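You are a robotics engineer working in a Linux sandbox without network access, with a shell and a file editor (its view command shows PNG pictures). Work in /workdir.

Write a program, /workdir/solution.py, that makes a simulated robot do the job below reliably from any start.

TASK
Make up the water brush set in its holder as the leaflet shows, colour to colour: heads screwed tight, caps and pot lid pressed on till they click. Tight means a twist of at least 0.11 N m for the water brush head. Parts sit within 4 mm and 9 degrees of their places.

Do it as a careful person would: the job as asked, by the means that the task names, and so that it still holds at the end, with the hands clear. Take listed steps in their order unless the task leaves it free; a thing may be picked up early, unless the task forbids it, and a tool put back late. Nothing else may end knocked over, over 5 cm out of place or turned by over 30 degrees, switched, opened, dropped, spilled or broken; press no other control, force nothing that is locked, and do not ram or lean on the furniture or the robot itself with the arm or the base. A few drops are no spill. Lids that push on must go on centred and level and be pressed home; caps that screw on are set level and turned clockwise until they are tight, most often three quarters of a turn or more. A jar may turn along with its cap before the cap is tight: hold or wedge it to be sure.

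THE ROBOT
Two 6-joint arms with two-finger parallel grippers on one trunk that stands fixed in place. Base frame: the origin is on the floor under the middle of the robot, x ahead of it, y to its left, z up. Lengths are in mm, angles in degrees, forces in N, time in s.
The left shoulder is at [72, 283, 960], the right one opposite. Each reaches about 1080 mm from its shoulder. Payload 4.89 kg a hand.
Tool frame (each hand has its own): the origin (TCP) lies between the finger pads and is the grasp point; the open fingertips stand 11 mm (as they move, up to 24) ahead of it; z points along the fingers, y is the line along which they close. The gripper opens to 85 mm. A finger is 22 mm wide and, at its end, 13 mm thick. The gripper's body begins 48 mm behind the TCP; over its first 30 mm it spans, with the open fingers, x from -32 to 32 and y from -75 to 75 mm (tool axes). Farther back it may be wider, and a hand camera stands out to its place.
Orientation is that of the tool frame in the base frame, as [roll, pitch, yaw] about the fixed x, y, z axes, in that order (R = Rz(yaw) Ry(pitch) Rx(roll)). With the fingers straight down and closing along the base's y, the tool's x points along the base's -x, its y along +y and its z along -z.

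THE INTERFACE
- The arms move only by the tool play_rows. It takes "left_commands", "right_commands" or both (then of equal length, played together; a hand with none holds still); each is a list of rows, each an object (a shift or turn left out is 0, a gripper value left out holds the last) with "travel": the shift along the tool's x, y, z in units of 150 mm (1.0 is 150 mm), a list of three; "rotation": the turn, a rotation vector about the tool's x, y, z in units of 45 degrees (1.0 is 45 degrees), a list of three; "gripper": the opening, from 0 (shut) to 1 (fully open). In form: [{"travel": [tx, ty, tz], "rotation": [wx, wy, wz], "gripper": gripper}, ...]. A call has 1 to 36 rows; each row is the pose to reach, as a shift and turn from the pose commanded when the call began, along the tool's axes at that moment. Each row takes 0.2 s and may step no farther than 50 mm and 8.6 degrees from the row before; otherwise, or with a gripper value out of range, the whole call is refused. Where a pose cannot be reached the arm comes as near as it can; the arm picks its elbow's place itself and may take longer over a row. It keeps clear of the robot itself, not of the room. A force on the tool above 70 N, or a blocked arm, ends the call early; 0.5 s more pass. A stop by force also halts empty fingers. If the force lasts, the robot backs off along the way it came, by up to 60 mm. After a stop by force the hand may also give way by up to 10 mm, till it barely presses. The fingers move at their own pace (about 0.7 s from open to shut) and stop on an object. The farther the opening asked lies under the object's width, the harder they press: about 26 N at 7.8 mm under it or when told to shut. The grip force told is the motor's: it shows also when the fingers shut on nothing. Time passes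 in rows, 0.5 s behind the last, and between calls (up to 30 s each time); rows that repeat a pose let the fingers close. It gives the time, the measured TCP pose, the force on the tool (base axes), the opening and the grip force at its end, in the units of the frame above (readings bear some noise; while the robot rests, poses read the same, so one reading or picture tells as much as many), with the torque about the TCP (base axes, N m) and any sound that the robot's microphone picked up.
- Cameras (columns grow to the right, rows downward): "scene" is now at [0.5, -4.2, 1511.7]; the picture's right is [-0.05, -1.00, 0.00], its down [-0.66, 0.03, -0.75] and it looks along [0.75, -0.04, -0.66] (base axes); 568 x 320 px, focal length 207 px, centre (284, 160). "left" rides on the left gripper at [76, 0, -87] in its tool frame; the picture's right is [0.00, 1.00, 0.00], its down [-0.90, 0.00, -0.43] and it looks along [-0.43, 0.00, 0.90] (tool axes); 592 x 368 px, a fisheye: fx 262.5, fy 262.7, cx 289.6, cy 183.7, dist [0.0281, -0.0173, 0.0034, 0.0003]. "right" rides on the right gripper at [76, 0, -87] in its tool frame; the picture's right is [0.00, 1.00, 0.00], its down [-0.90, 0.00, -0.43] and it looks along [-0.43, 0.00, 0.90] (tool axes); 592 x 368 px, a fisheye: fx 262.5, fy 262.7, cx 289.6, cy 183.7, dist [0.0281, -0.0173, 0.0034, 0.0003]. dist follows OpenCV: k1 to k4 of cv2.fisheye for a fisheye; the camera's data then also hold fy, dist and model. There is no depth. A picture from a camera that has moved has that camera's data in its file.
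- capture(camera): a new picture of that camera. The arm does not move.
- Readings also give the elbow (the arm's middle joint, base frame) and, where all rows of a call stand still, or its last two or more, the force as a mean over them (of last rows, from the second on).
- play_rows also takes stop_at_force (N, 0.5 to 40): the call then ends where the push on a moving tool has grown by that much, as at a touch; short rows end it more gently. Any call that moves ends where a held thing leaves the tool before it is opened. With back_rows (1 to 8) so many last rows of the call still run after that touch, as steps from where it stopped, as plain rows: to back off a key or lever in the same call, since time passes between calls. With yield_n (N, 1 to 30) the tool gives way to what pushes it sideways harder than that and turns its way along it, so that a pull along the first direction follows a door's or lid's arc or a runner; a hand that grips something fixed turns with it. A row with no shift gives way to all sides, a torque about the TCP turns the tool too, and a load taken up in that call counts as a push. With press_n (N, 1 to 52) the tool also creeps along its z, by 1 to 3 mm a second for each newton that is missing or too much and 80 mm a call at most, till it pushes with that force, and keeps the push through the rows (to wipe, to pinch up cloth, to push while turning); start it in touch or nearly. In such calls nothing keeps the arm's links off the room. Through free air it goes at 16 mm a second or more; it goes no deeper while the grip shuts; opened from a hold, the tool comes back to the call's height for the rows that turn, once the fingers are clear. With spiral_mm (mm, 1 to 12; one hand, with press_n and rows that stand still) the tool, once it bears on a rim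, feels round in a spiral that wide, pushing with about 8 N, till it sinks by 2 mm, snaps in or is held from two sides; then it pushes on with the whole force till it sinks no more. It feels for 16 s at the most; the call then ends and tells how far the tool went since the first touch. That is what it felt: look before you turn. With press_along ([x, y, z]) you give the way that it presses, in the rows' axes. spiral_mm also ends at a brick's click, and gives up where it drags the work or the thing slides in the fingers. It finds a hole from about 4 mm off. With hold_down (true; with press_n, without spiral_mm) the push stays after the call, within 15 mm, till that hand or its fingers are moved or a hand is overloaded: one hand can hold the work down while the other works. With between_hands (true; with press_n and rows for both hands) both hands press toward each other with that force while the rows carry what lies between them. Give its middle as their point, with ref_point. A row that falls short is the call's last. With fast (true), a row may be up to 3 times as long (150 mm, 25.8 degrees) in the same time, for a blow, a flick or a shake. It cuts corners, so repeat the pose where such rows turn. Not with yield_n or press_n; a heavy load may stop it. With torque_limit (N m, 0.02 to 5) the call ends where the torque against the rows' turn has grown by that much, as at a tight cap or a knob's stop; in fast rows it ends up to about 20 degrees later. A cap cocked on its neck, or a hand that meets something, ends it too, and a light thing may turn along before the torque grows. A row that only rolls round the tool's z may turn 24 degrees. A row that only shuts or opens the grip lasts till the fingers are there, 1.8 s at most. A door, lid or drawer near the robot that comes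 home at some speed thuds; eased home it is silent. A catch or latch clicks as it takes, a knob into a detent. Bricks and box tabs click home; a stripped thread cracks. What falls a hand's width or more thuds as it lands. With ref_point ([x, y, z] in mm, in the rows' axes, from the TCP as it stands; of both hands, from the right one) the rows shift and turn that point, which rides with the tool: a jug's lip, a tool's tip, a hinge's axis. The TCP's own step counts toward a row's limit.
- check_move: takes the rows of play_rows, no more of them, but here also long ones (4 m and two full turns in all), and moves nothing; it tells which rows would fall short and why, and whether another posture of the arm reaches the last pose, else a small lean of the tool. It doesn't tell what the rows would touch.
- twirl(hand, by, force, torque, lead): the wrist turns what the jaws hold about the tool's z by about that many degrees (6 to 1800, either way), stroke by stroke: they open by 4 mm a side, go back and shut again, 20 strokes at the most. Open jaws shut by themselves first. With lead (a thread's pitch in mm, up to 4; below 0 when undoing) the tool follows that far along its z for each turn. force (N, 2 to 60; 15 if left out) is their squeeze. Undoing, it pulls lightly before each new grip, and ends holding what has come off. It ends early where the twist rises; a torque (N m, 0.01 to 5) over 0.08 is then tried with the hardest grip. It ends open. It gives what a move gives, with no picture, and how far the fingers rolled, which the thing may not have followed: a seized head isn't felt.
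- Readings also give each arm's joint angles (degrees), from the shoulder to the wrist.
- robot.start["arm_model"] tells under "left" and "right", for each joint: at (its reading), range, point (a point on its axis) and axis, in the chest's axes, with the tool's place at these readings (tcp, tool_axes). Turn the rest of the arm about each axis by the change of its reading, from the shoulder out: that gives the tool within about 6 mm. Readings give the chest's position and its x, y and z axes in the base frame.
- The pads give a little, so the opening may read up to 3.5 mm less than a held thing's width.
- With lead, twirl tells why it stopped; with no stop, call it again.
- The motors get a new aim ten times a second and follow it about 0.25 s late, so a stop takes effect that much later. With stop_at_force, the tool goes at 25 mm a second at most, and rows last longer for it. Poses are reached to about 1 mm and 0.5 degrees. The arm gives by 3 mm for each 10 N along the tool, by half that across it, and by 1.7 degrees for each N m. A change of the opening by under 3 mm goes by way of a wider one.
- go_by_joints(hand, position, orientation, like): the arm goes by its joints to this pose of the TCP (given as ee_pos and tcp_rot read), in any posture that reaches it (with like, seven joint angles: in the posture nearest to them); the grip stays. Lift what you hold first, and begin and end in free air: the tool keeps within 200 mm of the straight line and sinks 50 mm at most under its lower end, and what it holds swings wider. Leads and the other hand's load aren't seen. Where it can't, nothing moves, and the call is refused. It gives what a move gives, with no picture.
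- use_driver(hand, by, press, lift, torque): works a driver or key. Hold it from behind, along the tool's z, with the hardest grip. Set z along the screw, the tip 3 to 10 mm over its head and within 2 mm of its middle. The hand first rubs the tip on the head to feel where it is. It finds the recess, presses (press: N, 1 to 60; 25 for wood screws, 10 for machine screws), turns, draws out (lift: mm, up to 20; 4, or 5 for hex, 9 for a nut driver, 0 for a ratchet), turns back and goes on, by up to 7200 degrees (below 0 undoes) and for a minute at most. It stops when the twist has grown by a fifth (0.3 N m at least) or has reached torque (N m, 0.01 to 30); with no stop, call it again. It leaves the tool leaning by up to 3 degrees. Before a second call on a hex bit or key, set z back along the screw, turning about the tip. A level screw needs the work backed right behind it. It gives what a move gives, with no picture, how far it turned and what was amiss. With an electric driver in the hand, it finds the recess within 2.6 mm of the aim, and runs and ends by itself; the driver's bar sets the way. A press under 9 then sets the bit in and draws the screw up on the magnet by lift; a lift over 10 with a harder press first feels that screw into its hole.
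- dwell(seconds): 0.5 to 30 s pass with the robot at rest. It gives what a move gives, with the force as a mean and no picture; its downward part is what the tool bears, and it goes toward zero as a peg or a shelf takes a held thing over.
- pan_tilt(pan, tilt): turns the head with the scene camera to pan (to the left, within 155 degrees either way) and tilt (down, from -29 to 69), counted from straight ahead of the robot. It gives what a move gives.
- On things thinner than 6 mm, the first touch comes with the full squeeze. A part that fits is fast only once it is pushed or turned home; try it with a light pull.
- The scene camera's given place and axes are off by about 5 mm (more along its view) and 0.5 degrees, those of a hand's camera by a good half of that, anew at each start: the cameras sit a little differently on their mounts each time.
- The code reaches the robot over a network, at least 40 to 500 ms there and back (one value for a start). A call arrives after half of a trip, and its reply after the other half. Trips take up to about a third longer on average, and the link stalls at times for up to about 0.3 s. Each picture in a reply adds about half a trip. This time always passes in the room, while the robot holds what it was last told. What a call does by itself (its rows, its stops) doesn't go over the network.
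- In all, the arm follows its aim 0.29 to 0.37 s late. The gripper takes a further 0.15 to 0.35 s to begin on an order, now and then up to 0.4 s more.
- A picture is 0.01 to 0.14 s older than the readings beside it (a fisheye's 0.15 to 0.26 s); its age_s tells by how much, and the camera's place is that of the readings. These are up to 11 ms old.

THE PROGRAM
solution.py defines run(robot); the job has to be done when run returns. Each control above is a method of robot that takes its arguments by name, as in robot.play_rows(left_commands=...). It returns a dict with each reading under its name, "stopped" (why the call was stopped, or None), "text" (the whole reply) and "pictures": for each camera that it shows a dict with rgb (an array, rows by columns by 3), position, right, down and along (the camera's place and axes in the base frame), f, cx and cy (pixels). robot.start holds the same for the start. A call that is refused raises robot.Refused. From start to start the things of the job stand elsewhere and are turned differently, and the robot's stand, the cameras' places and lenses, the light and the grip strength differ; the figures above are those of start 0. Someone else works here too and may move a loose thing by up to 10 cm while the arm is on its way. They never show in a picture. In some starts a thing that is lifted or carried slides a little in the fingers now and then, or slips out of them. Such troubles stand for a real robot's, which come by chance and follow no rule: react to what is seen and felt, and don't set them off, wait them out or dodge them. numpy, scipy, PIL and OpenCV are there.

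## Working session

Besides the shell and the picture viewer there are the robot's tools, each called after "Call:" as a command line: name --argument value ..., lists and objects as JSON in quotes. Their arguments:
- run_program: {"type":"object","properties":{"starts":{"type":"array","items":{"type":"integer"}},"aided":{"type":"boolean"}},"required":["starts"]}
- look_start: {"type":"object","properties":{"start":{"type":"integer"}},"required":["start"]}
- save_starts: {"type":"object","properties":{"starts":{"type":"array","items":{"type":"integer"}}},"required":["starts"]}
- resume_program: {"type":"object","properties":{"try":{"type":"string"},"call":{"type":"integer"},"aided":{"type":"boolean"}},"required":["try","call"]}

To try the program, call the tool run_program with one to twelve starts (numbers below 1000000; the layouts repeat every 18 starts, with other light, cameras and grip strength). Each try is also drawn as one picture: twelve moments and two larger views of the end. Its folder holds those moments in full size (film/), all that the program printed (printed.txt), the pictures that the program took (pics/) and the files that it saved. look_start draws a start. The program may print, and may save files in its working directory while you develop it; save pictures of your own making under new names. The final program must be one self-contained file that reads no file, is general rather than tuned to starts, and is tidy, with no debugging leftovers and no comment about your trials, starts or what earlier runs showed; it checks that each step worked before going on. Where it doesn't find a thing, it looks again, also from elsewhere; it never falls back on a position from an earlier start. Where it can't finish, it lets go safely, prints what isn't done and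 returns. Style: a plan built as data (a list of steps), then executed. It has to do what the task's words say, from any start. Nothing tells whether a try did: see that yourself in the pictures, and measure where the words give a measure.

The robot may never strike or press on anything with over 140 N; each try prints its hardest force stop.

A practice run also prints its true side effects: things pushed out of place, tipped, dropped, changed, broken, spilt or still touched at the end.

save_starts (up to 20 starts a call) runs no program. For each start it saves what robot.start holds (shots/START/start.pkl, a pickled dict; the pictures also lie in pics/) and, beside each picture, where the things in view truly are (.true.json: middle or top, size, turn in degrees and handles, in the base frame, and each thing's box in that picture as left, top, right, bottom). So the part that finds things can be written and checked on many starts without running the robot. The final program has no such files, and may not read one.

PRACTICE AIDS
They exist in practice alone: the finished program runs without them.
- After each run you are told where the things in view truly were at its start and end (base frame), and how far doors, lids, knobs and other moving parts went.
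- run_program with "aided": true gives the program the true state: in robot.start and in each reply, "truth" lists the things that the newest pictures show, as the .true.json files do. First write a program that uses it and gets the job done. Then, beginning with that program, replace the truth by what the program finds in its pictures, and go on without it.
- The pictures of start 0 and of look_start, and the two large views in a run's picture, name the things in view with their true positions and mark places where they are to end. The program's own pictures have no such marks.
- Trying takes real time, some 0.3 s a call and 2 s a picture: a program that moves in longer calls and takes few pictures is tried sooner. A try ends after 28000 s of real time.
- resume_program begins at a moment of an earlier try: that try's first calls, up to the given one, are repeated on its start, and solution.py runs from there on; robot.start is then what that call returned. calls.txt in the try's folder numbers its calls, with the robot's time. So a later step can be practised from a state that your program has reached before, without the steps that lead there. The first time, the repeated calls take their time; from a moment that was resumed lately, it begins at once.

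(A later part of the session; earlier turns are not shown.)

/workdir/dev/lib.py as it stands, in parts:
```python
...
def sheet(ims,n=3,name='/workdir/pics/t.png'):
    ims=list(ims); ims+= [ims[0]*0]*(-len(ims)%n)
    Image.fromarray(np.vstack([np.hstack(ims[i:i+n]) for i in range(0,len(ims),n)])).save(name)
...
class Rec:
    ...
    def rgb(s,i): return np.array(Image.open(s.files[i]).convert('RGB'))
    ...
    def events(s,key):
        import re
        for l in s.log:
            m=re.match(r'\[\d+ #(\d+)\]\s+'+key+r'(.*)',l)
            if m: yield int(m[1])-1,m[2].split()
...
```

Call:
run_program --starts '[1,2,5,12,6,8,14,15,18,21,22,27]' --aided true

```text
start 1: the program ran to its end; ended at 3041 s after 1529 calls; force stops 0; side effects: none; picture: runs/017_start1/film.png
truly, at the start (base frame, mm): water brush barrel middle [853.0, 96.0, 746.0], turned -81.0 degrees; water brush barrel middle [810.0, 46.0, 746.0], turned -85.0 degrees; water brush barrel middle [922.0, 151.0, 746.0], turned -100.0 degrees; water pot middle [795.0, -223.0, 761.0], turned -89.0 degrees; water brush head middle [742.0, -234.0, 763.0], turned 127.0 degrees; water brush cap middle [735.0, -44.0, 760.0], turned -152.0 degrees; water brush head middle [874.0, 8.0, 763.0], turned -23.0 degrees; water brush cap middle [835.0, -153.0, 760.0], turned -105.0 degrees; water brush head middle [729.0, -111.0, 762.0], turned -110.0 degrees; water brush cap middle [749.0, -163.0, 760.0], turned -9.0 degrees; water pot lid middle [899.0, -229.0, 746.0], turned 4.0 degrees; thin brush middle [862.0, 233.0, 755.0], turned -90.0 degrees; thick brush middle [862.0, 260.0, 757.0], turned -90.0 degrees; thick brush middle [862.0, 289.0, 757.0], turned -90.0 degrees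; notched board middle [847.0, 305.0, 748.0], turned -90.0 degrees; thin brush middle [862.0, 320.0, 755.0], turned -90.0 degrees
truly, at the end (base frame, mm): water brush barrel middle [941.0, 25.0, 791.0], turned -94.0 degrees; water brush barrel middle [941.0, -20.0, 791.0], turned -94.0 degrees; water brush barrel middle [941.0, -65.0, 791.0], turned -92.0 degrees; water pot middle [940.0, -129.0, 783.0], turned -63.0 degrees; water brush head middle [941.0, 25.0, 850.0], turned -177.0 degrees; water brush cap middle [941.0, 25.0, 863.0], turned -151.0 degrees; water brush head middle [941.0, -20.0, 850.0], turned -19.0 degrees; water brush cap middle [941.0, -20.0, 863.0], turned -103.0 degrees; water brush head middle [941.0, -65.0, 849.0], turned -93.0 degrees; water brush cap middle [941.0, -65.0, 863.0], turned -9.0 degrees; water pot lid middle [912.0, -204.0, 747.0], turned -36.0 degrees; brass knob middle [772.0, 485.0, 750.0], turned -90.0 degrees; thick brush middle [862.0, 376.0, 757.0], turned -90.0 degrees; thin brush middle [862.0, 349.0, 755.0], turned -90.0 degrees; thin brush middle [862.0, 320.0, 755.0], turned -90.0 degrees; notched board middle [847.0, 305.0, 748.0], turned -90.0 degrees
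Setback: dropped on purpose.
Setback: something is in the way of the white pot.
Setback: dropped on purpose.
Setback: the yellow lid does not find its seat.
Setback: the yellow lid does not find its seat.
Setback: the yellow lid does not find its seat.
Setback: the yellow lid does not find its seat.
Setback: the yellow lid does not find its seat.
Setback: the yellow lid does not find its seat.
Setback: the yellow lid does not find its seat.
Not done: yellow lid.

start 2: the program ran to its end; ended at 3287 s after 1242 calls; force stops 0; side effects: none; picture: runs/017_start2/film.png
truly, at the start (base frame, mm): water brush barrel middle [732.0, 91.0, 746.0], turned -95.0 degrees; water brush barrel middle [802.0, 25.0, 746.0], turned -94.0 degrees; water brush barrel middle [780.0, 181.0, 746.0], turned -101.0 degrees; water pot middle [721.0, -207.0, 761.0], turned 83.0 degrees; water brush head middle [771.0, -210.0, 763.0], turned -75.0 degrees; water brush cap middle [776.0, 137.0, 760.0], turned 22.0 degrees; water brush head middle [861.0, 143.0, 763.0], turned -120.0 degrees; water brush cap middle [849.0, -250.0, 760.0], turned 147.0 degrees; water brush head middle [701.0, -155.0, 762.0], turned 121.0 degrees; water brush cap middle [813.0, 58.0, 760.0], turned 131.0 degrees; water pot lid middle [829.0, -184.0, 746.0], turned -103.0 degrees; peg board middle [762.0, -65.0, 747.0], turned -90.0 degrees; thin brush middle [812.0, 233.0, 755.0], turned -90.0 degrees; thick brush middle [812.0, 260.0, 757.0], turned -90.0 degrees; thick brush middle [812.0, 289.0, 757.0], turned -90.0 degrees; notched board middle [797.0, 305.0, 748.0], turned -90.0 degrees
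truly, at the end (base frame, mm): water brush barrel middle [891.0, 25.0, 791.0], turned -94.0 degrees; water brush barrel middle [891.0, -20.0, 791.0], turned -93.0 degrees; water brush barrel middle [891.0, -65.0, 791.0], turned -94.0 degrees; water pot middle [721.0, -207.0, 761.0], turned 83.0 degrees; water brush head middle [891.0, 25.0, 850.0], turned -149.0 degrees; water brush cap middle [776.0, 137.0, 760.0], turned 22.0 degrees; water brush head middle [891.0, -20.0, 850.0], turned -108.0 degrees; water brush cap middle [872.0, -205.0, 748.0], turned -116.0 degrees; water brush head middle [891.0, -65.0, 849.0], turned 176.0 degrees; water brush cap middle [813.0, 58.0, 760.0], turned 131.0 degrees; water pot lid middle [819.0, -186.0, 746.0], turned 31.0 degrees; brass knob middle [722.0, 485.0, 750.0], turned -90.0 degrees; thick brush middle [812.0, 376.0, 757.0], turned -90.0 degrees; thin brush middle [812.0, 349.0, 755.0], turned -90.0 degrees; thin brush middle [812.0, 320.0, 755.0], turned -90.0 degrees; notched board middle [797.0, 305.0, 748.0], turned -90.0 degrees
Setback: the blue barrel has slid in the fingers.
Could not put the blue barrel back: the blue barrel came down on something.
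Setback: the red barrel does not find its seat.
Setback: dropped on purpose.
Setback: dropped on purpose.
Setback: there is no way to take the green cap.
Setback: there is no way to take the green cap.
Setback: there is no way to take the green cap.
Setback: there is no way to take the green cap.
Setback: there is no way to take the green cap.
Setback: there is no way to take the green cap.
Not done: green cap, blue cap, red cap, white pot, yellow lid.

start 5: the program ran to its end; ended at 2379 s after 717 calls; force stops 0; side effects: pen head green on the floor; picture: runs/017_start5/film.png
truly, at the start (base frame, mm): water brush barrel middle [687.0, 50.0, 746.0], turned -94.0 degrees; water brush barrel middle [750.0, -12.0, 746.0], turned -91.0 degrees; water brush barrel middle [808.0, 112.0, 746.0], turned -89.0 degrees; water pot middle [682.0, -264.0, 761.0], turned 162.0 degrees; water brush head middle [765.0, -57.0, 763.0], turned -29.0 degrees; water brush cap middle [663.0, -24.0, 760.0], turned 10.0 degrees; water brush head middle [787.0, -302.0, 763.0], turned -13.0 degrees; water brush cap middle [642.0, -203.0, 760.0], turned 98.0 degrees; water brush head middle [738.0, 99.0, 762.0], turned 86.0 degrees; water brush cap middle [693.0, 109.0, 760.0], turned 54.0 degrees; water pot lid middle [840.0, -289.0, 746.0], turned 90.0 degrees; peg board middle [712.0, -115.0, 747.0], turned -90.0 degrees; thick brush middle [762.0, 210.0, 757.0], turned -90.0 degrees; thick brush middle [762.0, 239.0, 757.0], turned -90.0 degrees; thin brush middle [762.0, 183.0, 755.0], turned -90.0 degrees; notched board middle [747.0, 255.0, 748.0], turned -90.0 degrees
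truly, at the end (base frame, mm): water brush barrel middle [841.0, -25.0, 791.0], turned -90.0 degrees; water brush barrel middle [840.0, -71.0, 791.0], turned -90.0 degrees; water brush barrel middle [841.0, -115.0, 791.0], turned -90.0 degrees; water pot middle [682.0, -264.0, 761.0], turned 162.0 degrees; water brush head middle [765.0, -57.0, 763.0], turned -29.0 degrees; water brush cap middle [663.0, -24.0, 760.0], turned 10.0 degrees; water brush cap middle [642.0, -203.0, 760.0], turned 98.0 degrees; water brush head middle [738.0, 99.0, 762.0], turned 86.0 degrees; water brush cap middle [693.0, 109.0, 760.0], turned 54.0 degrees; water pot lid middle [840.0, -289.0, 746.0], turned 90.0 degrees; brass knob middle [672.0, 435.0, 750.0], turned -90.0 degrees; spacer sleeve middle [732.0, 545.0, 760.0], turned -90.0 degrees; thick brush middle [762.0, 326.0, 757.0], turned -90.0 degrees; thin brush middle [762.0, 299.0, 755.0], turned -90.0 degrees; thin brush middle [762.0, 270.0, 755.0], turned -90.0 degrees; tube wheel middle [812.0, 445.0, 761.0], turned -70.0 degrees
Setback: dropped on purpose.
Setback: the green head is nowhere to be seen.
Setback: the green head is nowhere to be seen.
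Setback: the green head is nowhere to be seen.
Setback: the green head is nowhere to be seen.
Setback: the green head is nowhere to be seen.
Setback: the green head is nowhere to be seen.
Setback: the green head is nowhere to be seen.
Not done: green head, blue head, red head, green cap, blue cap, red cap, white pot, yellow lid.

start 12: the program ran to its end; ended at 1193 s after 358 calls; force stops 0; side effects: none; picture: runs/017_start12/film.png
truly, at the start (base frame, mm): water brush barrel middle [710.0, 144.0, 746.0], turned -87.0 degrees; water brush barrel middle [737.0, 87.0, 746.0], turned -90.0 degrees; water brush barrel middle [703.0, 211.0, 746.0], turned -114.0 degrees; water pot middle [705.0, -122.0, 761.0], turned -179.0 degrees; water brush head middle [673.0, 85.0, 747.0], turned 9.0 degrees; water brush cap middle [669.0, -13.0, 768.0], turned 101.0 degrees; water brush head middle [801.0, 162.0, 763.0], turned -123.0 degrees; water brush cap middle [678.0, 171.0, 760.0], turned -92.0 degrees; water brush head middle [769.0, 208.0, 762.0], turned 174.0 degrees; water brush cap middle [835.0, -176.0, 760.0], turned 15.0 degrees; water pot lid middle [734.0, -201.0, 746.0], turned 24.0 degrees; peg board middle [681.0, -13.0, 747.0], turned -79.0 degrees; brass knob middle [672.0, 535.0, 750.0], turned -90.0 degrees; thin brush middle [762.0, 370.0, 755.0], turned -90.0 degrees; thick brush middle [762.0, 339.0, 757.0], turned -90.0 degrees; thin brush middle [762.0, 399.0, 755.0], turned -90.0 degrees
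truly, at the end (base frame, mm): water brush barrel middle [841.0, 75.0, 791.0], turned -90.0 degrees; water brush barrel middle [841.0, 30.0, 791.0], turned -90.0 degrees; water brush barrel middle [840.0, -16.0, 791.0], turned -90.0 degrees; water pot middle [705.0, -122.0, 761.0], turned -179.0 degrees; water brush head middle [673.0, 85.0, 747.0], turned 9.0 degrees; water brush cap middle [669.0, -13.0, 768.0], turned 101.0 degrees; water brush head middle [809.0, 76.0, 782.0], turned -139.0 degrees; water brush cap middle [678.0, 171.0, 760.0], turned -92.0 degrees; water brush head middle [769.0, 208.0, 762.0], turned 174.0 degrees; water brush cap middle [835.0, -176.0, 760.0], turned 15.0 degrees; water pot lid middle [734.0, -201.0, 746.0], turned 24.0 degrees; brass knob middle [672.0, 535.0, 750.0], turned -90.0 degrees; thick brush middle [762.0, 426.0, 757.0], turned -90.0 degrees; thin brush middle [762.0, 399.0, 755.0], turned -90.0 degrees; thin brush middle [762.0, 370.0, 755.0], turned -90.0 degrees; thick brush middle [762.0, 339.0, 757.0], turned -90.0 degrees
Setback: dropped on purpose.
Setback: something is in the way of the green head.
Setback: something is in the way of the green head.
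Setback: something is in the way of the green head.
Setback: something is in the way of the green head.
Setback: something is in the way of the green head.
Setback: something is in the way of the green head.
Setback: something is in the way of the green head.
Not done: green head, blue head, red head, green cap, blue cap, red cap, white pot, yellow lid.

start 6: the program ran to its end; ended at 2689 s after 1129 calls; force stops 0; side effects: none; picture: runs/017_start6/film.png
truly, at the start (base frame, mm): water brush barrel middle [853.0, 179.0, 746.0], turned -87.0 degrees; water brush barrel middle [760.0, 41.0, 746.0], turned -94.0 degrees; water brush barrel middle [866.0, 119.0, 746.0], turned -84.0 degrees; water pot middle [697.0, -183.0, 761.0], turned 90.0 degrees; water brush head middle [731.0, 120.0, 763.0], turned 131.0 degrees; water brush cap middle [785.0, 135.0, 760.0], turned -64.0 degrees; water brush head middle [766.0, -82.0, 771.0], turned -22.0 degrees; water brush cap middle [724.0, -260.0, 760.0], turned -111.0 degrees; water brush head middle [809.0, 27.0, 762.0], turned -36.0 degrees; water brush cap middle [774.0, 96.0, 760.0], turned 71.0 degrees; water pot lid middle [808.0, -208.0, 746.0], turned -124.0 degrees; thin brush middle [812.0, 233.0, 755.0], turned -90.0 degrees; thick brush middle [812.0, 260.0, 757.0], turned -90.0 degrees; peg board middle [794.0, -63.0, 747.0], turned -94.0 degrees; thick brush middle [812.0, 289.0, 757.0], turned -90.0 degrees; notched board middle [797.0, 305.0, 748.0], turned -90.0 degrees
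truly, at the end (base frame, mm): water brush barrel middle [891.0, 25.0, 791.0], turned -94.0 degrees; water brush barrel middle [891.0, -20.0, 791.0], turned -95.0 degrees; water brush barrel middle [891.0, -65.0, 791.0], turned -93.0 degrees; water pot middle [890.0, -130.0, 783.0], turned 109.0 degrees; water brush head middle [891.0, 25.0, 850.0], turned 106.0 degrees; water brush cap middle [891.0, 25.0, 863.0], turned -23.0 degrees; water brush head middle [891.0, -20.0, 850.0], turned -79.0 degrees; water brush cap middle [891.0, -20.0, 863.0], turned -111.0 degrees; water brush head middle [891.0, -65.0, 849.0], turned -79.0 degrees; water brush cap middle [891.0, -65.0, 863.0], turned 69.0 degrees; water pot lid middle [836.0, -183.0, 766.0], turned -60.0 degrees; brass knob middle [722.0, 485.0, 750.0], turned -90.0 degrees; thick brush middle [812.0, 376.0, 757.0], turned -90.0 degrees; thin brush middle [812.0, 349.0, 755.0], turned -90.0 degrees; thin brush middle [812.0, 320.0, 755.0], turned -90.0 degrees; notched board middle [797.0, 305.0, 748.0], turned -90.0 degrees
Setback: dropped on purpose.
Setback: the yellow lid came down on something.
Setback: the yellow lid is nowhere to be seen.
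Setback: the yellow lid is nowhere to be seen.
Setback: the yellow lid is nowhere to be seen.
Setback: the yellow lid is nowhere to be seen.
Setback: the yellow lid is nowhere to be seen.
Setback: the yellow lid is nowhere to be seen.
Not done: yellow lid.

start 8: the program ran to its end; ended at 3509 s after 1300 calls; force stops 0; side effects: none; picture: runs/017_start8/film.png
truly, at the start (base frame, mm): water brush barrel middle [772.0, 142.0, 746.0], turned -94.0 degrees; water brush barrel middle [760.0, 95.0, 746.0], turned -98.0 degrees; water brush barrel middle [820.0, 187.0, 746.0], turned -87.0 degrees; water pot middle [732.0, -176.0, 761.0], turned 100.0 degrees; water brush head middle [720.0, -108.0, 763.0], turned 72.0 degrees; water brush cap middle [879.0, -209.0, 760.0], turned 82.0 degrees; water brush head middle [742.0, 211.0, 763.0], turned -99.0 degrees; water brush cap middle [849.0, 130.0, 760.0], turned -155.0 degrees; water brush head middle [691.0, 52.0, 762.0], turned -5.0 degrees; water brush cap middle [729.0, -15.0, 768.0], turned -66.0 degrees; water pot lid middle [825.0, -233.0, 746.0], turned 147.0 degrees; thin brush middle [812.0, 370.0, 755.0], turned -90.0 degrees; thick brush middle [812.0, 339.0, 757.0], turned -90.0 degrees; thin brush middle [812.0, 399.0, 755.0], turned -90.0 degrees; thick brush middle [812.0, 426.0, 757.0], turned -90.0 degrees; thick brush middle [812.0, 310.0, 757.0], turned -90.0 degrees
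truly, at the end (base frame, mm): water brush barrel middle [892.0, 75.0, 791.0], turned -90.0 degrees; water brush barrel middle [891.0, 30.0, 791.0], turned -90.0 degrees; water brush barrel middle [891.0, -15.0, 791.0], turned -92.0 degrees; water pot middle [732.0, -176.0, 761.0], turned 100.0 degrees; water brush head middle [895.0, 75.0, 850.0], turned 151.0 degrees; water brush cap middle [887.0, 52.0, 784.0], turned 94.0 degrees; water brush head middle [891.0, 30.0, 850.0], turned 73.0 degrees; water brush head middle [891.0, -15.0, 849.0], turned 11.0 degrees; water brush cap middle [729.0, -15.0, 768.0], turned -66.0 degrees; water pot lid middle [825.0, -233.0, 746.0], turned 147.0 degrees; brass knob middle [722.0, 535.0, 750.0], turned -90.0 degrees; thick brush middle [812.0, 426.0, 757.0], turned -90.0 degrees; thin brush middle [812.0, 399.0, 755.0], turned -90.0 degrees; thin brush middle [812.0, 370.0, 755.0], turned -90.0 degrees; notched board middle [797.0, 355.0, 748.0], turned -90.0 degrees; thick brush middle [812.0, 339.0, 757.0], turned -90.0 degrees
Setback: dropped on purpose.
Setback: dropped on purpose.
Setback: something is in the way of the blue cap.
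Setback: something is in the way of the blue cap.
Setback: something is in the way of the blue cap.
Setback: the green cap is no longer where it was.
Setback: the green cap is nowhere to be seen.
Setback: the green cap is no longer where it was.
Setback: the green cap is nowhere to be seen.
Setback: the green cap is not in the fingers.
Setback: the green cap is nowhere to be seen.
Setback: the green cap is not in the fingers.
Setback: the green cap is nowhere to be seen.
Not done: green cap, blue cap, red cap, white pot, yellow lid.

start 14: the program ran to its end; ended at 1512 s after 564 calls; force stops 0; side effects: none; picture: runs/017_start14/film.png
truly, at the start (base frame, mm): water brush barrel middle [731.0, 46.0, 746.0], turned -92.0 degrees; water brush barrel middle [748.0, -4.0, 746.0], turned -94.0 degrees; water brush barrel middle [758.0, 128.0, 746.0], turned -91.0 degrees; water pot middle [726.0, -259.0, 761.0], turned -48.0 degrees; water brush head middle [879.0, 112.0, 763.0], turned -113.0 degrees; water brush cap middle [850.0, 48.0, 760.0], turned 23.0 degrees; water brush head middle [813.0, -251.0, 763.0], turned -31.0 degrees; water brush cap middle [813.0, 47.0, 760.0], turned 67.0 degrees; water brush cap middle [714.0, -81.0, 748.0], turned 92.0 degrees; water pot lid middle [878.0, -270.0, 746.0], turned -173.0 degrees; thin brush middle [812.0, 183.0, 755.0], turned -90.0 degrees; thick brush middle [812.0, 210.0, 757.0], turned -90.0 degrees; thick brush middle [812.0, 239.0, 757.0], turned -90.0 degrees; notched board middle [797.0, 255.0, 748.0], turned -90.0 degrees; thin brush middle [812.0, 270.0, 755.0], turned -90.0 degrees; thin brush middle [812.0, 299.0, 755.0], turned -90.0 degrees
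truly, at the end (base frame, mm): water brush barrel middle [891.0, -25.0, 791.0], turned -95.0 degrees; water brush barrel middle [891.0, -70.0, 791.0], turned -95.0 degrees; water brush barrel middle [891.0, -115.0, 791.0], turned -90.0 degrees; water pot middle [726.0, -259.0, 761.0], turned -48.0 degrees; water brush head middle [891.0, -25.0, 850.0], turned -157.0 degrees; water brush cap middle [850.0, 48.0, 760.0], turned 23.0 degrees; water brush head middle [891.0, -70.0, 850.0], turned -26.0 degrees; water brush cap middle [813.0, 47.0, 760.0], turned 67.0 degrees; water brush head middle [833.0, -41.0, 747.0], turned -71.0 degrees; water brush cap middle [714.0, -79.0, 748.0], turned 92.0 degrees; water pot lid middle [878.0, -270.0, 746.0], turned -173.0 degrees; brass knob middle [722.0, 435.0, 750.0], turned -90.0 degrees; spacer sleeve middle [782.0, 545.0, 760.0], turned -90.0 degrees; thick brush middle [812.0, 326.0, 757.0], turned -90.0 degrees; thin brush middle [812.0, 299.0, 755.0], turned -90.0 degrees; thin brush middle [812.0, 270.0, 755.0], turned -90.0 degrees
Setback: dropped on purpose.
Setback: something is in the way of the red head.
Setback: something is in the way of the red head.
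Setback: something is in the way of the red head.
Setback: something is in the way of the red head.
Setback: something is in the way of the red head.
Setback: something is in the way of the red head.
Setback: something is in the way of the red head.
Not done: red head, green cap, blue cap, red cap, white pot, yellow lid.

start 15: the program ran to its end; ended at 1309 s after 597 calls; force stops 0; side effects: none; picture: runs/017_start15/film.png
truly, at the start (base frame, mm): water brush barrel middle [791.0, 238.0, 746.0], turned -76.0 degrees; water brush barrel middle [760.0, 191.0, 746.0], turned -94.0 degrees; water brush barrel middle [859.0, 321.0, 746.0], turned -107.0 degrees; water pot middle [725.0, -45.0, 761.0], turned 60.0 degrees; water brush head middle [690.0, 77.0, 763.0], turned 67.0 degrees; water brush cap middle [816.0, 182.0, 760.0], turned 167.0 degrees; water brush head middle [774.0, 337.0, 763.0], turned 59.0 degrees; water brush cap middle [896.0, -92.0, 760.0], turned -82.0 degrees; water brush head middle [785.0, -9.0, 762.0], turned 72.0 degrees; water brush cap middle [842.0, 127.0, 760.0], turned 113.0 degrees; water pot lid middle [822.0, -86.0, 746.0], turned -96.0 degrees; peg board middle [762.0, 85.0, 747.0], turned -90.0 degrees; thick brush middle [812.0, 410.0, 757.0], turned -90.0 degrees; thin brush middle [812.0, 383.0, 755.0], turned -90.0 degrees; thick brush middle [812.0, 439.0, 757.0], turned -90.0 degrees; notched board middle [797.0, 455.0, 748.0], turned -90.0 degrees
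truly, at the end (base frame, mm): water brush barrel middle [891.0, 175.0, 791.0], turned -94.0 degrees; water brush barrel middle [891.0, 130.0, 791.0], turned -93.0 degrees; water brush barrel middle [891.0, 85.0, 791.0], turned -95.0 degrees; water pot middle [890.0, 19.0, 783.0], turned 82.0 degrees; water brush head middle [891.0, 175.0, 850.0], turned 37.0 degrees; water brush cap middle [891.0, 175.0, 863.0], turned 169.0 degrees; water brush head middle [891.0, 130.0, 850.0], turned 156.0 degrees; water brush cap middle [891.0, 130.0, 863.0], turned -72.0 degrees; water brush head middle [891.0, 85.0, 849.0], turned 67.0 degrees; water brush cap middle [891.0, 85.0, 863.0], turned 113.0 degrees; water pot lid middle [890.0, 19.0, 802.0], turned -76.0 degrees; thick brush middle [812.0, 410.0, 757.0], turned -90.0 degrees; thick brush middle [812.0, 439.0, 757.0], turned -90.0 degrees; thin brush middle [812.0, 383.0, 755.0], turned -90.0 degrees; notched board middle [797.0, 455.0, 748.0], turned -90.0 degrees; thin brush middle [812.0, 470.0, 755.0], turned -90.0 degrees
Setback: dropped on purpose.
The water brush set is made up.

start 18: the program ran to its end; ended at 1396 s after 624 calls; force stops 0; side effects: none; picture: runs/017_start18/film.png
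truly, at the start (base frame, mm): water brush barrel middle [785.0, 82.0, 746.0], turned -86.0 degrees; water brush barrel middle [764.0, 39.0, 746.0], turned -90.0 degrees; water brush barrel middle [744.0, 125.0, 746.0], turned -85.0 degrees; water pot middle [748.0, -245.0, 761.0], turned 0.0 degrees; water brush head middle [796.0, -96.0, 771.0], turned -117.0 degrees; water brush cap middle [703.0, 83.0, 760.0], turned -149.0 degrees; water brush head middle [761.0, -139.0, 763.0], turned -145.0 degrees; water brush cap middle [825.0, 137.0, 760.0], turned -136.0 degrees; water brush head middle [821.0, 189.0, 762.0], turned 118.0 degrees; water brush cap middle [837.0, 36.0, 760.0], turned 121.0 degrees; water pot lid middle [846.0, -197.0, 746.0], turned -129.0 degrees; thin brush middle [812.0, 233.0, 755.0], turned -90.0 degrees; thick brush middle [812.0, 260.0, 757.0], turned -90.0 degrees; thick brush middle [812.0, 289.0, 757.0], turned -90.0 degrees; thin brush middle [812.0, 320.0, 755.0], turned -90.0 degrees; notched board middle [797.0, 305.0, 748.0], turned -90.0 degrees
truly, at the end (base frame, mm): water brush barrel middle [891.0, 25.0, 791.0], turned -95.0 degrees; water brush barrel middle [891.0, -20.0, 791.0], turned -94.0 degrees; water brush barrel middle [891.0, -65.0, 791.0], turned -94.0 degrees; water pot middle [889.0, -130.0, 783.0], turned 20.0 degrees; water brush head middle [891.0, 25.0, 850.0], turned -177.0 degrees; water brush cap middle [891.0, 25.0, 863.0], turned -150.0 degrees; water brush head middle [891.0, -20.0, 850.0], turned -48.0 degrees; water brush cap middle [891.0, -20.0, 863.0], turned -134.0 degrees; water brush head middle [891.0, -65.0, 849.0], turned 22.0 degrees; water brush cap middle [891.0, -65.0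, 863.0], turned 120.0 degrees; water pot lid middle [889.0, -130.0, 802.0], turned -137.0 degrees; brass knob middle [722.0, 485.0, 750.0], turned -90.0 degrees; thick brush middle [812.0, 376.0, 757.0], turned -90.0 degrees; thin brush middle [812.0, 349.0, 755.0], turned -90.0 degrees; thin brush middle [812.0, 320.0, 755.0], turned -90.0 degrees; notched board middle [797.0, 305.0, 748.0], turned -90.0 degrees
Setback: dropped on purpose.
Setback: dropped on purpose.
The water brush set is made up.

start 21: the program ran to its end; ended at 1068 s after 348 calls; force stops 0; side effects: none; picture: runs/017_start21/film.png
truly, at the start (base frame, mm): water brush barrel middle [741.0, 101.0, 746.0], turned -92.0 degrees; water brush barrel middle [689.0, 44.0, 746.0], turned -71.0 degrees; water brush barrel middle [770.0, 160.0, 746.0], turned -114.0 degrees; water pot middle [650.0, -193.0, 761.0], turned 25.0 degrees; water brush head middle [833.0, -219.0, 763.0], turned 135.0 degrees; water brush cap middle [735.0, -196.0, 760.0], turned -99.0 degrees; water brush head middle [782.0, -121.0, 763.0], turned -91.0 degrees; water brush cap middle [884.0, -229.0, 760.0], turned -178.0 degrees; water brush head middle [693.0, 140.0, 762.0], turned 167.0 degrees; water brush cap middle [766.0, 59.0, 760.0], turned -143.0 degrees; water pot lid middle [754.0, -227.0, 746.0], turned -75.0 degrees; thin brush middle [762.0, 233.0, 755.0], turned -90.0 degrees; thick brush middle [762.0, 260.0, 757.0], turned -90.0 degrees; thick brush middle [762.0, 289.0, 757.0], turned -90.0 degrees; notched board middle [747.0, 305.0, 748.0], turned -90.0 degrees; thin brush middle [762.0, 320.0, 755.0], turned -90.0 degrees
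truly, at the end (base frame, mm): water brush barrel middle [840.0, 25.0, 791.0], turned -90.0 degrees; water brush barrel middle [841.0, -20.0, 791.0], turned -90.0 degrees; water brush barrel middle [841.0, -65.0, 791.0], turned -90.0 degrees; water pot middle [650.0, -193.0, 761.0], turned 25.0 degrees; water brush head middle [833.0, -219.0, 763.0], turned 135.0 degrees; water brush cap middle [735.0, -196.0, 760.0], turned -99.0 degrees; water brush head middle [759.0, -105.0, 750.0], turned 23.0 degrees; water brush cap middle [884.0, -229.0, 760.0], turned -178.0 degrees; water brush head middle [693.0, 140.0, 762.0], turned 167.0 degrees; water brush cap middle [766.0, 59.0, 760.0], turned -143.0 degrees; water pot lid middle [754.0, -227.0, 746.0], turned -75.0 degrees; brass knob middle [672.0, 485.0, 750.0], turned -90.0 degrees; thick brush middle [762.0, 376.0, 757.0], turned -90.0 degrees; thin brush middle [762.0, 349.0, 755.0], turned -90.0 degrees; thin brush middle [762.0, 320.0, 755.0], turned -90.0 degrees; notched board middle [747.0, 305.0, 748.0], turned -90.0 degrees
Setback: the green head is no longer where it was.
Setback: dropped on purpose.
Setback: something is in the way of the green head.
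Setback: something is in the way of the green head.
Setback: something is in the way of the green head.
Setback: something is in the way of the green head.
Setback: something is in the way of the green head.
Setback: something is in the way of the green head.
Not done: green head, blue head, red head, green cap, blue cap, red cap, white pot, yellow lid.

start 22: the program ran to its end; ended at 1411 s after 612 calls; force stops 0; side effects: none; picture: runs/017_start22/film.png
truly, at the start (base frame, mm): water brush barrel middle [852.0, 185.0, 746.0], turned -85.0 degrees; water brush barrel middle [834.0, 87.0, 746.0], turned -59.0 degrees; water brush barrel middle [742.0, 178.0, 746.0], turned -70.0 degrees; water pot middle [712.0, -219.0, 761.0], turned -158.0 degrees; water brush head middle [715.0, 65.0, 763.0], turned 173.0 degrees; water brush cap middle [843.0, -90.0, 760.0], turned -147.0 degrees; water brush head middle [778.0, -196.0, 763.0], turned 80.0 degrees; water brush cap middle [782.0, -257.0, 760.0], turned -177.0 degrees; water brush head middle [755.0, 68.0, 762.0], turned -88.0 degrees; water brush cap middle [703.0, -166.0, 760.0], turned -97.0 degrees; water pot lid middle [845.0, -200.0, 746.0], turned 54.0 degrees; thick brush middle [812.0, 260.0, 757.0], turned -90.0 degrees; thick brush middle [812.0, 289.0, 757.0], turned -90.0 degrees; thin brush middle [812.0, 233.0, 755.0], turned -90.0 degrees; notched board middle [797.0, 305.0, 748.0], turned -90.0 degrees; thin brush middle [812.0, 320.0, 755.0], turned -90.0 degrees
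truly, at the end (base frame, mm): water brush barrel middle [891.0, 25.0, 791.0], turned -95.0 degrees; water brush barrel middle [891.0, -20.0, 791.0], turned -94.0 degrees; water brush barrel middle [891.0, -65.0, 791.0], turned -94.0 degrees; water pot middle [889.0, -129.0, 783.0], turned -137.0 degrees; water brush head middle [891.0, 25.0, 850.0], turned 148.0 degrees; water brush cap middle [891.0, 25.0, 863.0], turned -146.0 degrees; water brush head middle [891.0, -20.0, 850.0], turned 87.0 degrees; water brush cap middle [891.0, -20.0, 863.0], turned -170.0 degrees; water brush head middle [891.0, -65.0, 849.0], turned -72.0 degrees; water brush cap middle [891.0, -65.0, 863.0], turned -76.0 degrees; water pot lid middle [889.0, -129.0, 802.0], turned 43.0 degrees; brass knob middle [722.0, 485.0, 750.0], turned -90.0 degrees; thick brush middle [812.0, 376.0, 757.0], turned -90.0 degrees; thin brush middle [812.0, 349.0, 755.0], turned -90.0 degrees; thin brush middle [812.0, 320.0, 755.0], turned -90.0 degrees; notched board middle [797.0, 305.0, 748.0], turned -90.0 degrees
Setback: something is in the way of the green barrel.
Setback: the green barrel came down on something.
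Setback: dropped on purpose.
The water brush set is made up.

start 27: the program ran to its end; ended at 1900 s after 745 calls; force stops 0; side effects: none; picture: runs/017_start27/film.png
truly, at the start (base frame, mm): water brush barrel middle [733.0, 78.0, 746.0], turned -91.0 degrees; water brush barrel middle [732.0, 34.0, 746.0], turned -88.0 degrees; water brush barrel middle [863.0, 107.0, 746.0], turned -96.0 degrees; water pot middle [718.0, -198.0, 761.0], turned 104.0 degrees; water brush head middle [857.0, -275.0, 763.0], turned -177.0 degrees; water brush cap middle [733.0, 110.0, 748.0], turned -148.0 degrees; water brush head middle [741.0, 168.0, 763.0], turned 59.0 degrees; water brush cap middle [780.0, -210.0, 760.0], turned -125.0 degrees; water brush head middle [831.0, -145.0, 762.0], turned -102.0 degrees; water brush cap middle [694.0, -21.0, 748.0], turned 88.0 degrees; water pot lid middle [834.0, -208.0, 746.0], turned -70.0 degrees; thick brush middle [812.0, 260.0, 757.0], turned -90.0 degrees; thin brush middle [812.0, 233.0, 755.0], turned -90.0 degrees; thick brush middle [812.0, 289.0, 757.0], turned -90.0 degrees; thin brush middle [812.0, 320.0, 755.0], turned -90.0 degrees; notched board middle [797.0, 305.0, 748.0], turned -90.0 degrees
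truly, at the end (base frame, mm): water brush barrel middle [891.0, 25.0, 791.0], turned -93.0 degrees; water brush barrel middle [891.0, -20.0, 791.0], turned -94.0 degrees; water brush barrel middle [891.0, -65.0, 791.0], turned -94.0 degrees; water pot middle [718.0, -198.0, 761.0], turned 104.0 degrees; water brush head middle [891.0, 25.0, 850.0], turned 161.0 degrees; water brush cap middle [891.0, 25.0, 863.0], turned 25.0 degrees; water brush head middle [891.0, -20.0, 850.0], turned 66.0 degrees; water brush cap middle [891.0, -20.0, 863.0], turned -126.0 degrees; water brush head middle [891.0, -65.0, 849.0], turned -66.0 degrees; water brush cap middle [840.0, -87.0, 748.0], turned 174.0 degrees; water pot lid middle [834.0, -208.0, 746.0], turned -70.0 degrees; brass knob middle [722.0, 485.0, 750.0], turned -90.0 degrees; thick brush middle [812.0, 376.0, 757.0], turned -90.0 degrees; thin brush middle [812.0, 349.0, 755.0], turned -90.0 degrees; thin brush middle [812.0, 320.0, 755.0], turned -90.0 degrees; notched board middle [797.0, 305.0, 748.0], turned -90.0 degrees
Setback: the green barrel is no longer where it was.
Setback: dropped on purpose.
Setback: something is in the way of the red cap.
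Setback: something is in the way of the red cap.
Setback: something is in the way of the red cap.
Setback: something is in the way of the red cap.
Setback: something is in the way of the red cap.
Setback: something is in the way of the red cap.
Setback: something is in the way of the red cap.
Not done: red cap, white pot, yellow lid.
```

```bash
cd /workdir; for s in 14 21 27 12; do echo == $s; awk '/DROPPING/{p=1} p' runs/017_start$s/log.txt | grep -E 'DROP|SETB|fetch|shift|hover|put down|gripped|found' | awk -v n=0 '/DROPPING/{k=$4" "$5} {if ($0 !~ /found/ || index($0,k)) print}' | head -9 | cut -c1-200; done
cat > /tmp/a.py <<'E'
exec(open('dev/lib.py').read())
ims=[]
for s in (14,21,27,12,8,2):
    r=Rec(f'017_start{s}'); ev=list(r.events('hover')); 
    i=ev[-1][0] if s!=2 else len(r.R)-10
    ims.append(r.rgb(i)[::-1,::-1])
sheet(ims,3)
E
python /tmp/a.py
```

```text
== 14
[760 #40] DROPPING red head foot [859.8 -70.  883. ]
[764 #40] SETBACK dropped on purpose
[826 #51] found red head [824.5 -52.9 747.4] 0.74 <off [0.1 1.6 0.4] tilt 90/97 z [735.0, 758.0]>
[826 #51] fetch red head -inf None None
[826 #51] fetch red head -inf None None
[826 #51] fetch red head -inf None None
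[826 #51] shift red head right margin -0.5 9.0 from [824.5 -52.9 747.4] to [803.1  -0.6 747.4] 45
[856 #52] hover red head right match 0.72 moved [-0.3  0.5  0. ] before <off [0.1 1.6 0.4] tilt 90/97 z [735.0, 758.0]> after <off [-0.4  2.2  0.4] tilt 90/97 z [735.0, 758.0]>
[859 #52] SETBACK something is in the way of the red head
== 21
[403 #37] DROPPING green head foot [800.1 -90.  823. ]
[406 #37] SETBACK dropped on purpose
[465 #48] found green head [ 768.9 -117.4  747.5] 0.72 <off [-0.1  0.8 -2.5] tilt 90/84 z [737.0, 762.0]>
[465 #48] fetch green head -0.5 right -56
[465 #48] fetch green head -0.5 right -56
[465 #48] fetch green head -0.5 right -56
[496 #49] hover green head right match 0.7 moved [-0.1 -1.2  0. ] before <off [-0.1  0.8 -2.5] tilt 90/84 z [737.0, 762.0]> after <off [-0.4 -0.6 -2.5] tilt 90/84 z [737.0, 762.0]>
[500 #49] SETBACK something is in the way of the green head
[563 #60] found green head [ 768.8 -117.4  747.5] 0.66 <off [-0.6  0.5 -2.5] tilt 90/84 z [737.0, 762.0]>
== 27
[1197 #64] DROPPING red cap foot [834.4 -60.5 880. ]
[1201 #64] SETBACK dropped on purpose
[1266 #75] found red cap [839.5 -87.2 747.3] 0.84 <off [-0.5 -0.2 -0.7] tilt 90/89 z [737.0, 759.0]>
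[1266 #75] fetch red cap -0.5 right 85
[1266 #75] fetch red cap -0.5 right 85
[1266 #75] fetch red cap -0.5 right 85
[1286 #76] hover red cap right match 0.83 moved [ 0.4  0.6 -0. ] before <off [-0.5 -0.2 -0.7] tilt 90/89 z [737.0, 759.0]> after <off [-0.1  0.4 -0.7] tilt 90/89 z [737.0, 759.0]>
[1289 #76] SETBACK something is in the way of the red cap
[1355 #87] found red cap [839.6 -87.2 747.3] 0.8 <off [-0.4 -0.2 -0.7] tilt 90/89 z [737.0, 759.0]>
== 12
[351 #25] DROPPING green head foot [838.2  41.1 849.4]
[355 #25] SETBACK dropped on purpose
[428 #36] found green head [815.   62.3 785.2] 0.46 
[428 #36] fetch green head -14.5 right 113
[428 #36] fetch green head -14.5 right 113
[428 #36] fetch green head -14.5 right 113
[428 #36] shift green head left margin -0.5 9.0 from [815.   62.3 785.2] to [775.8  68.5 747.6] 0
[462 #37] hover green head left match 0.78 moved [ 0.2 -0.5 -0. ] before  after 
[464 #37] SETBACK something is in the way of the green head
```

View /workdir/pics/t.png

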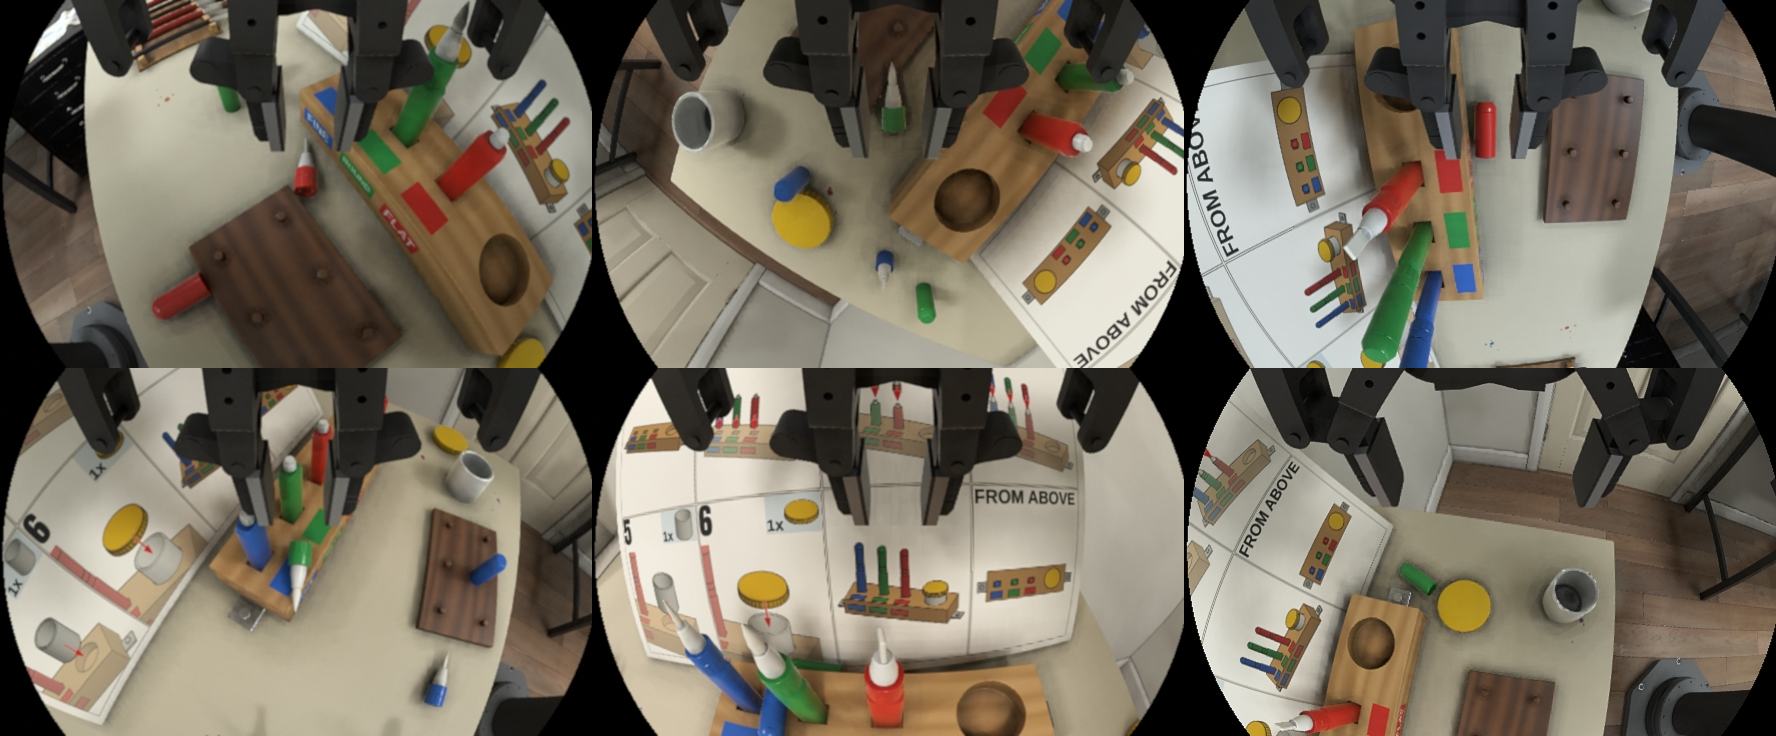

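```bash
cd /workdir; for s in 22 15 6; do grep -E 'torques|twist' runs/017_start$s/log.txt | sed -e "s/[(',)]//g; s/^\[[0-9]* #[0-9]*\] *//; s/ *force/ F/; s/moment/M/; s/torques//" | awk '/twist/{print l" | "$0;next}{l=$0}' | cut -c1-175 | head -13; echo; done
```

```text
 [8.  9.1 7.  6.  5.  9.1] F [-0.16 -0.34 -0.02] M [0.0 -0.01 0.09] [rrel -99.0 0 head 84.0 0] | twist 0.074 at 19 turned 1101 []
 [ 8.6 11.8  8.8 12.7 12.7 12.7] F [-0.35 0.72 0.06] M [0.04 0.03 0.13] [rrel -100.0 0 head 83.0 0] | twist 0.112 at 16 turned 1104 []
 [12.7 12.7 14.8 13.8 16.8 13.8] F [-2.4 0.05 -0.03] M [0.03 0.05 0.14] [rrel -100.0 1 head 82.0 1] | twist 0.141 at 15 turned 1105 []
 [16.9 15.  11.9 14.9 11.  15.1] F [-0.51 -0.32 2.49] M [0.03 -0.03 0.15] [rrel -101.0 0 head 80.0 0] | twist 0.141 at 13 turned 1107 []
 [1.9 4.  7.  4.  7.3 6. ] F [0.06 -0.17 -0.02] M [-0.03 0.0 0.06] [rrel -98.0 0 head 145.0 0] | twist 0.050 at -61 turned 1131 []
 [16.9 19.  18.  17.1 16.  20.1] F [-0.07 -0.24 -0.06] M [0.04 0.01 0.2] [rrel -101.0 0 head 142.0 0] | twist 0.178 at -64 turned 1134 []
 [5.1 9.2 7.1 6.3 7.1 6.3] F [0.93 0.03 -0.28] M [-0.06 0.0 0.06] [rrel -99.0 0 head -76.0 0] | twist 0.069 at 36 turned 1114 []
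 [10.7 12.8 12.8 13.6 12.8 14.7] F [2.33 -0.68 0.4] M [-0.06 -0.12 0.14] [rrel -100.0 1 head -78.0 1] | twist 0.129 at 33 turned 1117 []
 [20.2 20.2 19.2 21.2 17.2 18.1] F [3.77 -0.15 0.39] M [-0.02 -0.1 0.17] [rrel -101.0 1 head -79.0 1] | twist 0.194 at 32 turned 1118 []

 [ 7.   6.   9.   8.9 10.   9. ] F [0.28 -0.2 0.0] M [0.02 0.02 0.09] [rrel -99.0 0 head 152.0 0] | twist 0.083 at -20 turned 1096 []
 [14.  12.9 15.  16.  14.9 12. ] F [0.34 -0.14 -0.07] M [0.03 0.0 0.12] [rrel -101.0 0 head 150.0 0] | twist 0.141 at -23 turned 1098 []
 [15.9 16.8 15.9 15.9 19.8 13.8] F [-0.11 0.53 0.05] M [0.06 0.03 0.14] [rrel -101.0 0 head 148.0 0] | twist 0.164 at -24 turned 1099 []
 [5.9 2.9 2.9 5.  3.9 3.9] F [0.22 0.11 0.39] M [0.0 -0.01 0.04] [rrel -98.0 0 head 36.0 0] | twist 0.041 at -66 turned 1101 []
 [ 9.7  8.5 11.6 13.5 14.5 12.7] F [0.55 0.03 2.43] M [0.02 -0.11 0.13] [rrel -100.0 0 head 33.0 1] | twist 0.118 at -70 turned 1105 []
 [15.1 13.1 11.2 12.3 14.3 10.2] F [1.65 0.7 4.33] M [0.05 -0.13 0.11] [rrel -100.0 0 head 32.0 0] | twist 0.127 at -71 turned 1106 []
 [14.6  9.5 12.4 14.5 18.6 12.5] F [1.04 0.02 4.29] M [-0.01 -0.1 0.13] [rrel -100.0 0 head 30.0 0] | twist 0.137 at -73 turned 1108 []
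 [11.8 14.8 16.8 13.9 14.9 13.9] F [0.31 0.02 4.29] M [0.0 -0.05 0.14] [rrel -101.0 0 head 30.0 0] | twist 0.143 at -74 turned 1109 []
 [ 9.   9.9  9.   3.  10.9  7. ] F [0.2 0.09 0.35] M [-0.03 0.01 0.07] [rrel -99.0 0 head 63.0 0] | twist 0.081 at 11 turned 1114 []
 [18.1 13.2 13.1 14.  14.1 12.1] F [0.43 -0.18 2.21] M [0.0 -0.03 0.12] [rrel -101.0 0 head 61.0 0] | twist 0.141 at 8 turned 1117 []
 [5.  2.  7.1 4.9 4.9 5.9] F [-0.14 -0.02 -0.01] M [0.01 0.01 0.06] [rrel -98.0 0 head 64.0 0] | twist 0.050 at 68 turned 1128 []
 [14.7 17.9 15.8 18.9 14.8 17.9] F [-0.41 -0.2 0.29] M [0.02 0.0 0.18] [rrel -101.0 0 head 60.0 0] | twist 0.167 at 64 turned 1131 []

 [8.3 6.3 7.1 7.3 8.2 7.1] F [0.97 0.08 0.21] M [0.0 -0.02 0.07] [rrel -99.0 0 head -83.0 1] | twist 0.074 at 21 turned 1099 []
 [15.5 17.3  9.4 15.4 14.3 15.4] F [1.58 -0.34 0.42] M [-0.01 -0.04 0.15] [rrel -101.0 0 head -85.0 0] | twist 0.146 at 19 turned 1101 []
 [6.8 5.9 6.  9.  6.  7. ] F [-0.01 -0.07 -0.1] M [0.02 0.0 0.07] [rrel -99.0 0 head 107.0 0] | twist 0.068 at -41 turned 1111 []
 [13.  15.  12.1 15.9 10.9  8. ] F [-0.07 -0.05 -0.07] M [0.0 0.0 0.08] [rrel -100.0 0 head 105.0 0] | twist 0.125 at -44 turned 1114 []
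 [11.5  9.6 11.6 14.6 12.7 12.8] F [0.71 -0.05 0.62] M [0.04 -0.03 0.13] [rrel -100.0 0 head 104.0 0] | twist 0.121 at -45 turned 1115 []
 [11.8 12.9 11.8 11.7 13.9  6.9] F [2.35 1.1 -0.02] M [0.1 -0.12 0.08] [rrel -100.0 1 head 103.0 0] | twist 0.115 at -47 turned 1117 []
 [13.9  8.9 15.9 15.9 12.9 14. ] F [2.12 1.19 0.53] M [0.09 -0.1 0.15] [rrel -100.0 0 head 103.0 0] | twist 0.136 at -48 turned 1118 []
 [10.7 12.6 13.6 10.7  8.6 10.6] F [0.83 0.58 0.31] M [0.02 -0.03 0.11] [rrel -100.0 0 head 101.0 0] | twist 0.111 at -50 turned 1120 []
 [15.5 16.6 12.6 11.6 11.5 14.4] F [0.39 1.96 -0.07] M [0.08 -0.05 0.15] [rrel -100.0 1 head 99.0 0] | twist 0.137 at -51 turned 1121 []
 [14.4 17.3 13.3 15.3 15.4 14.3] F [1.22 1.12 0.19] M [0.08 -0.06 0.15] [rrel -101.0 0 head 99.0 0] | twist 0.150 at -53 turned 1123 []
 [3.9 7.9 2.8 6.9 8.  6. ] F [-0.23 -0.05 0.07] M [0.04 0.04 0.06] [rrel -98.0 0 head -79.0 0] | twist 0.059 at 48 turned 1102 []
 [12.  15.1 15.1 10.3  8.3  9.3] F [-0.85 1.25 0.04] M [0.12 0.13 0.1] [rrel -100.0 0 head -82.0 0] | twist 0.117 at 45 turned 1105 []
 [10.  12.2 14.  12.  14.  10. ] F [-2.75 0.91 1.88] M [0.08 0.17 0.11] [rrel -100.0 0 head -83.0 0] | twist 0.120 at 43 turned 1107 []
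```

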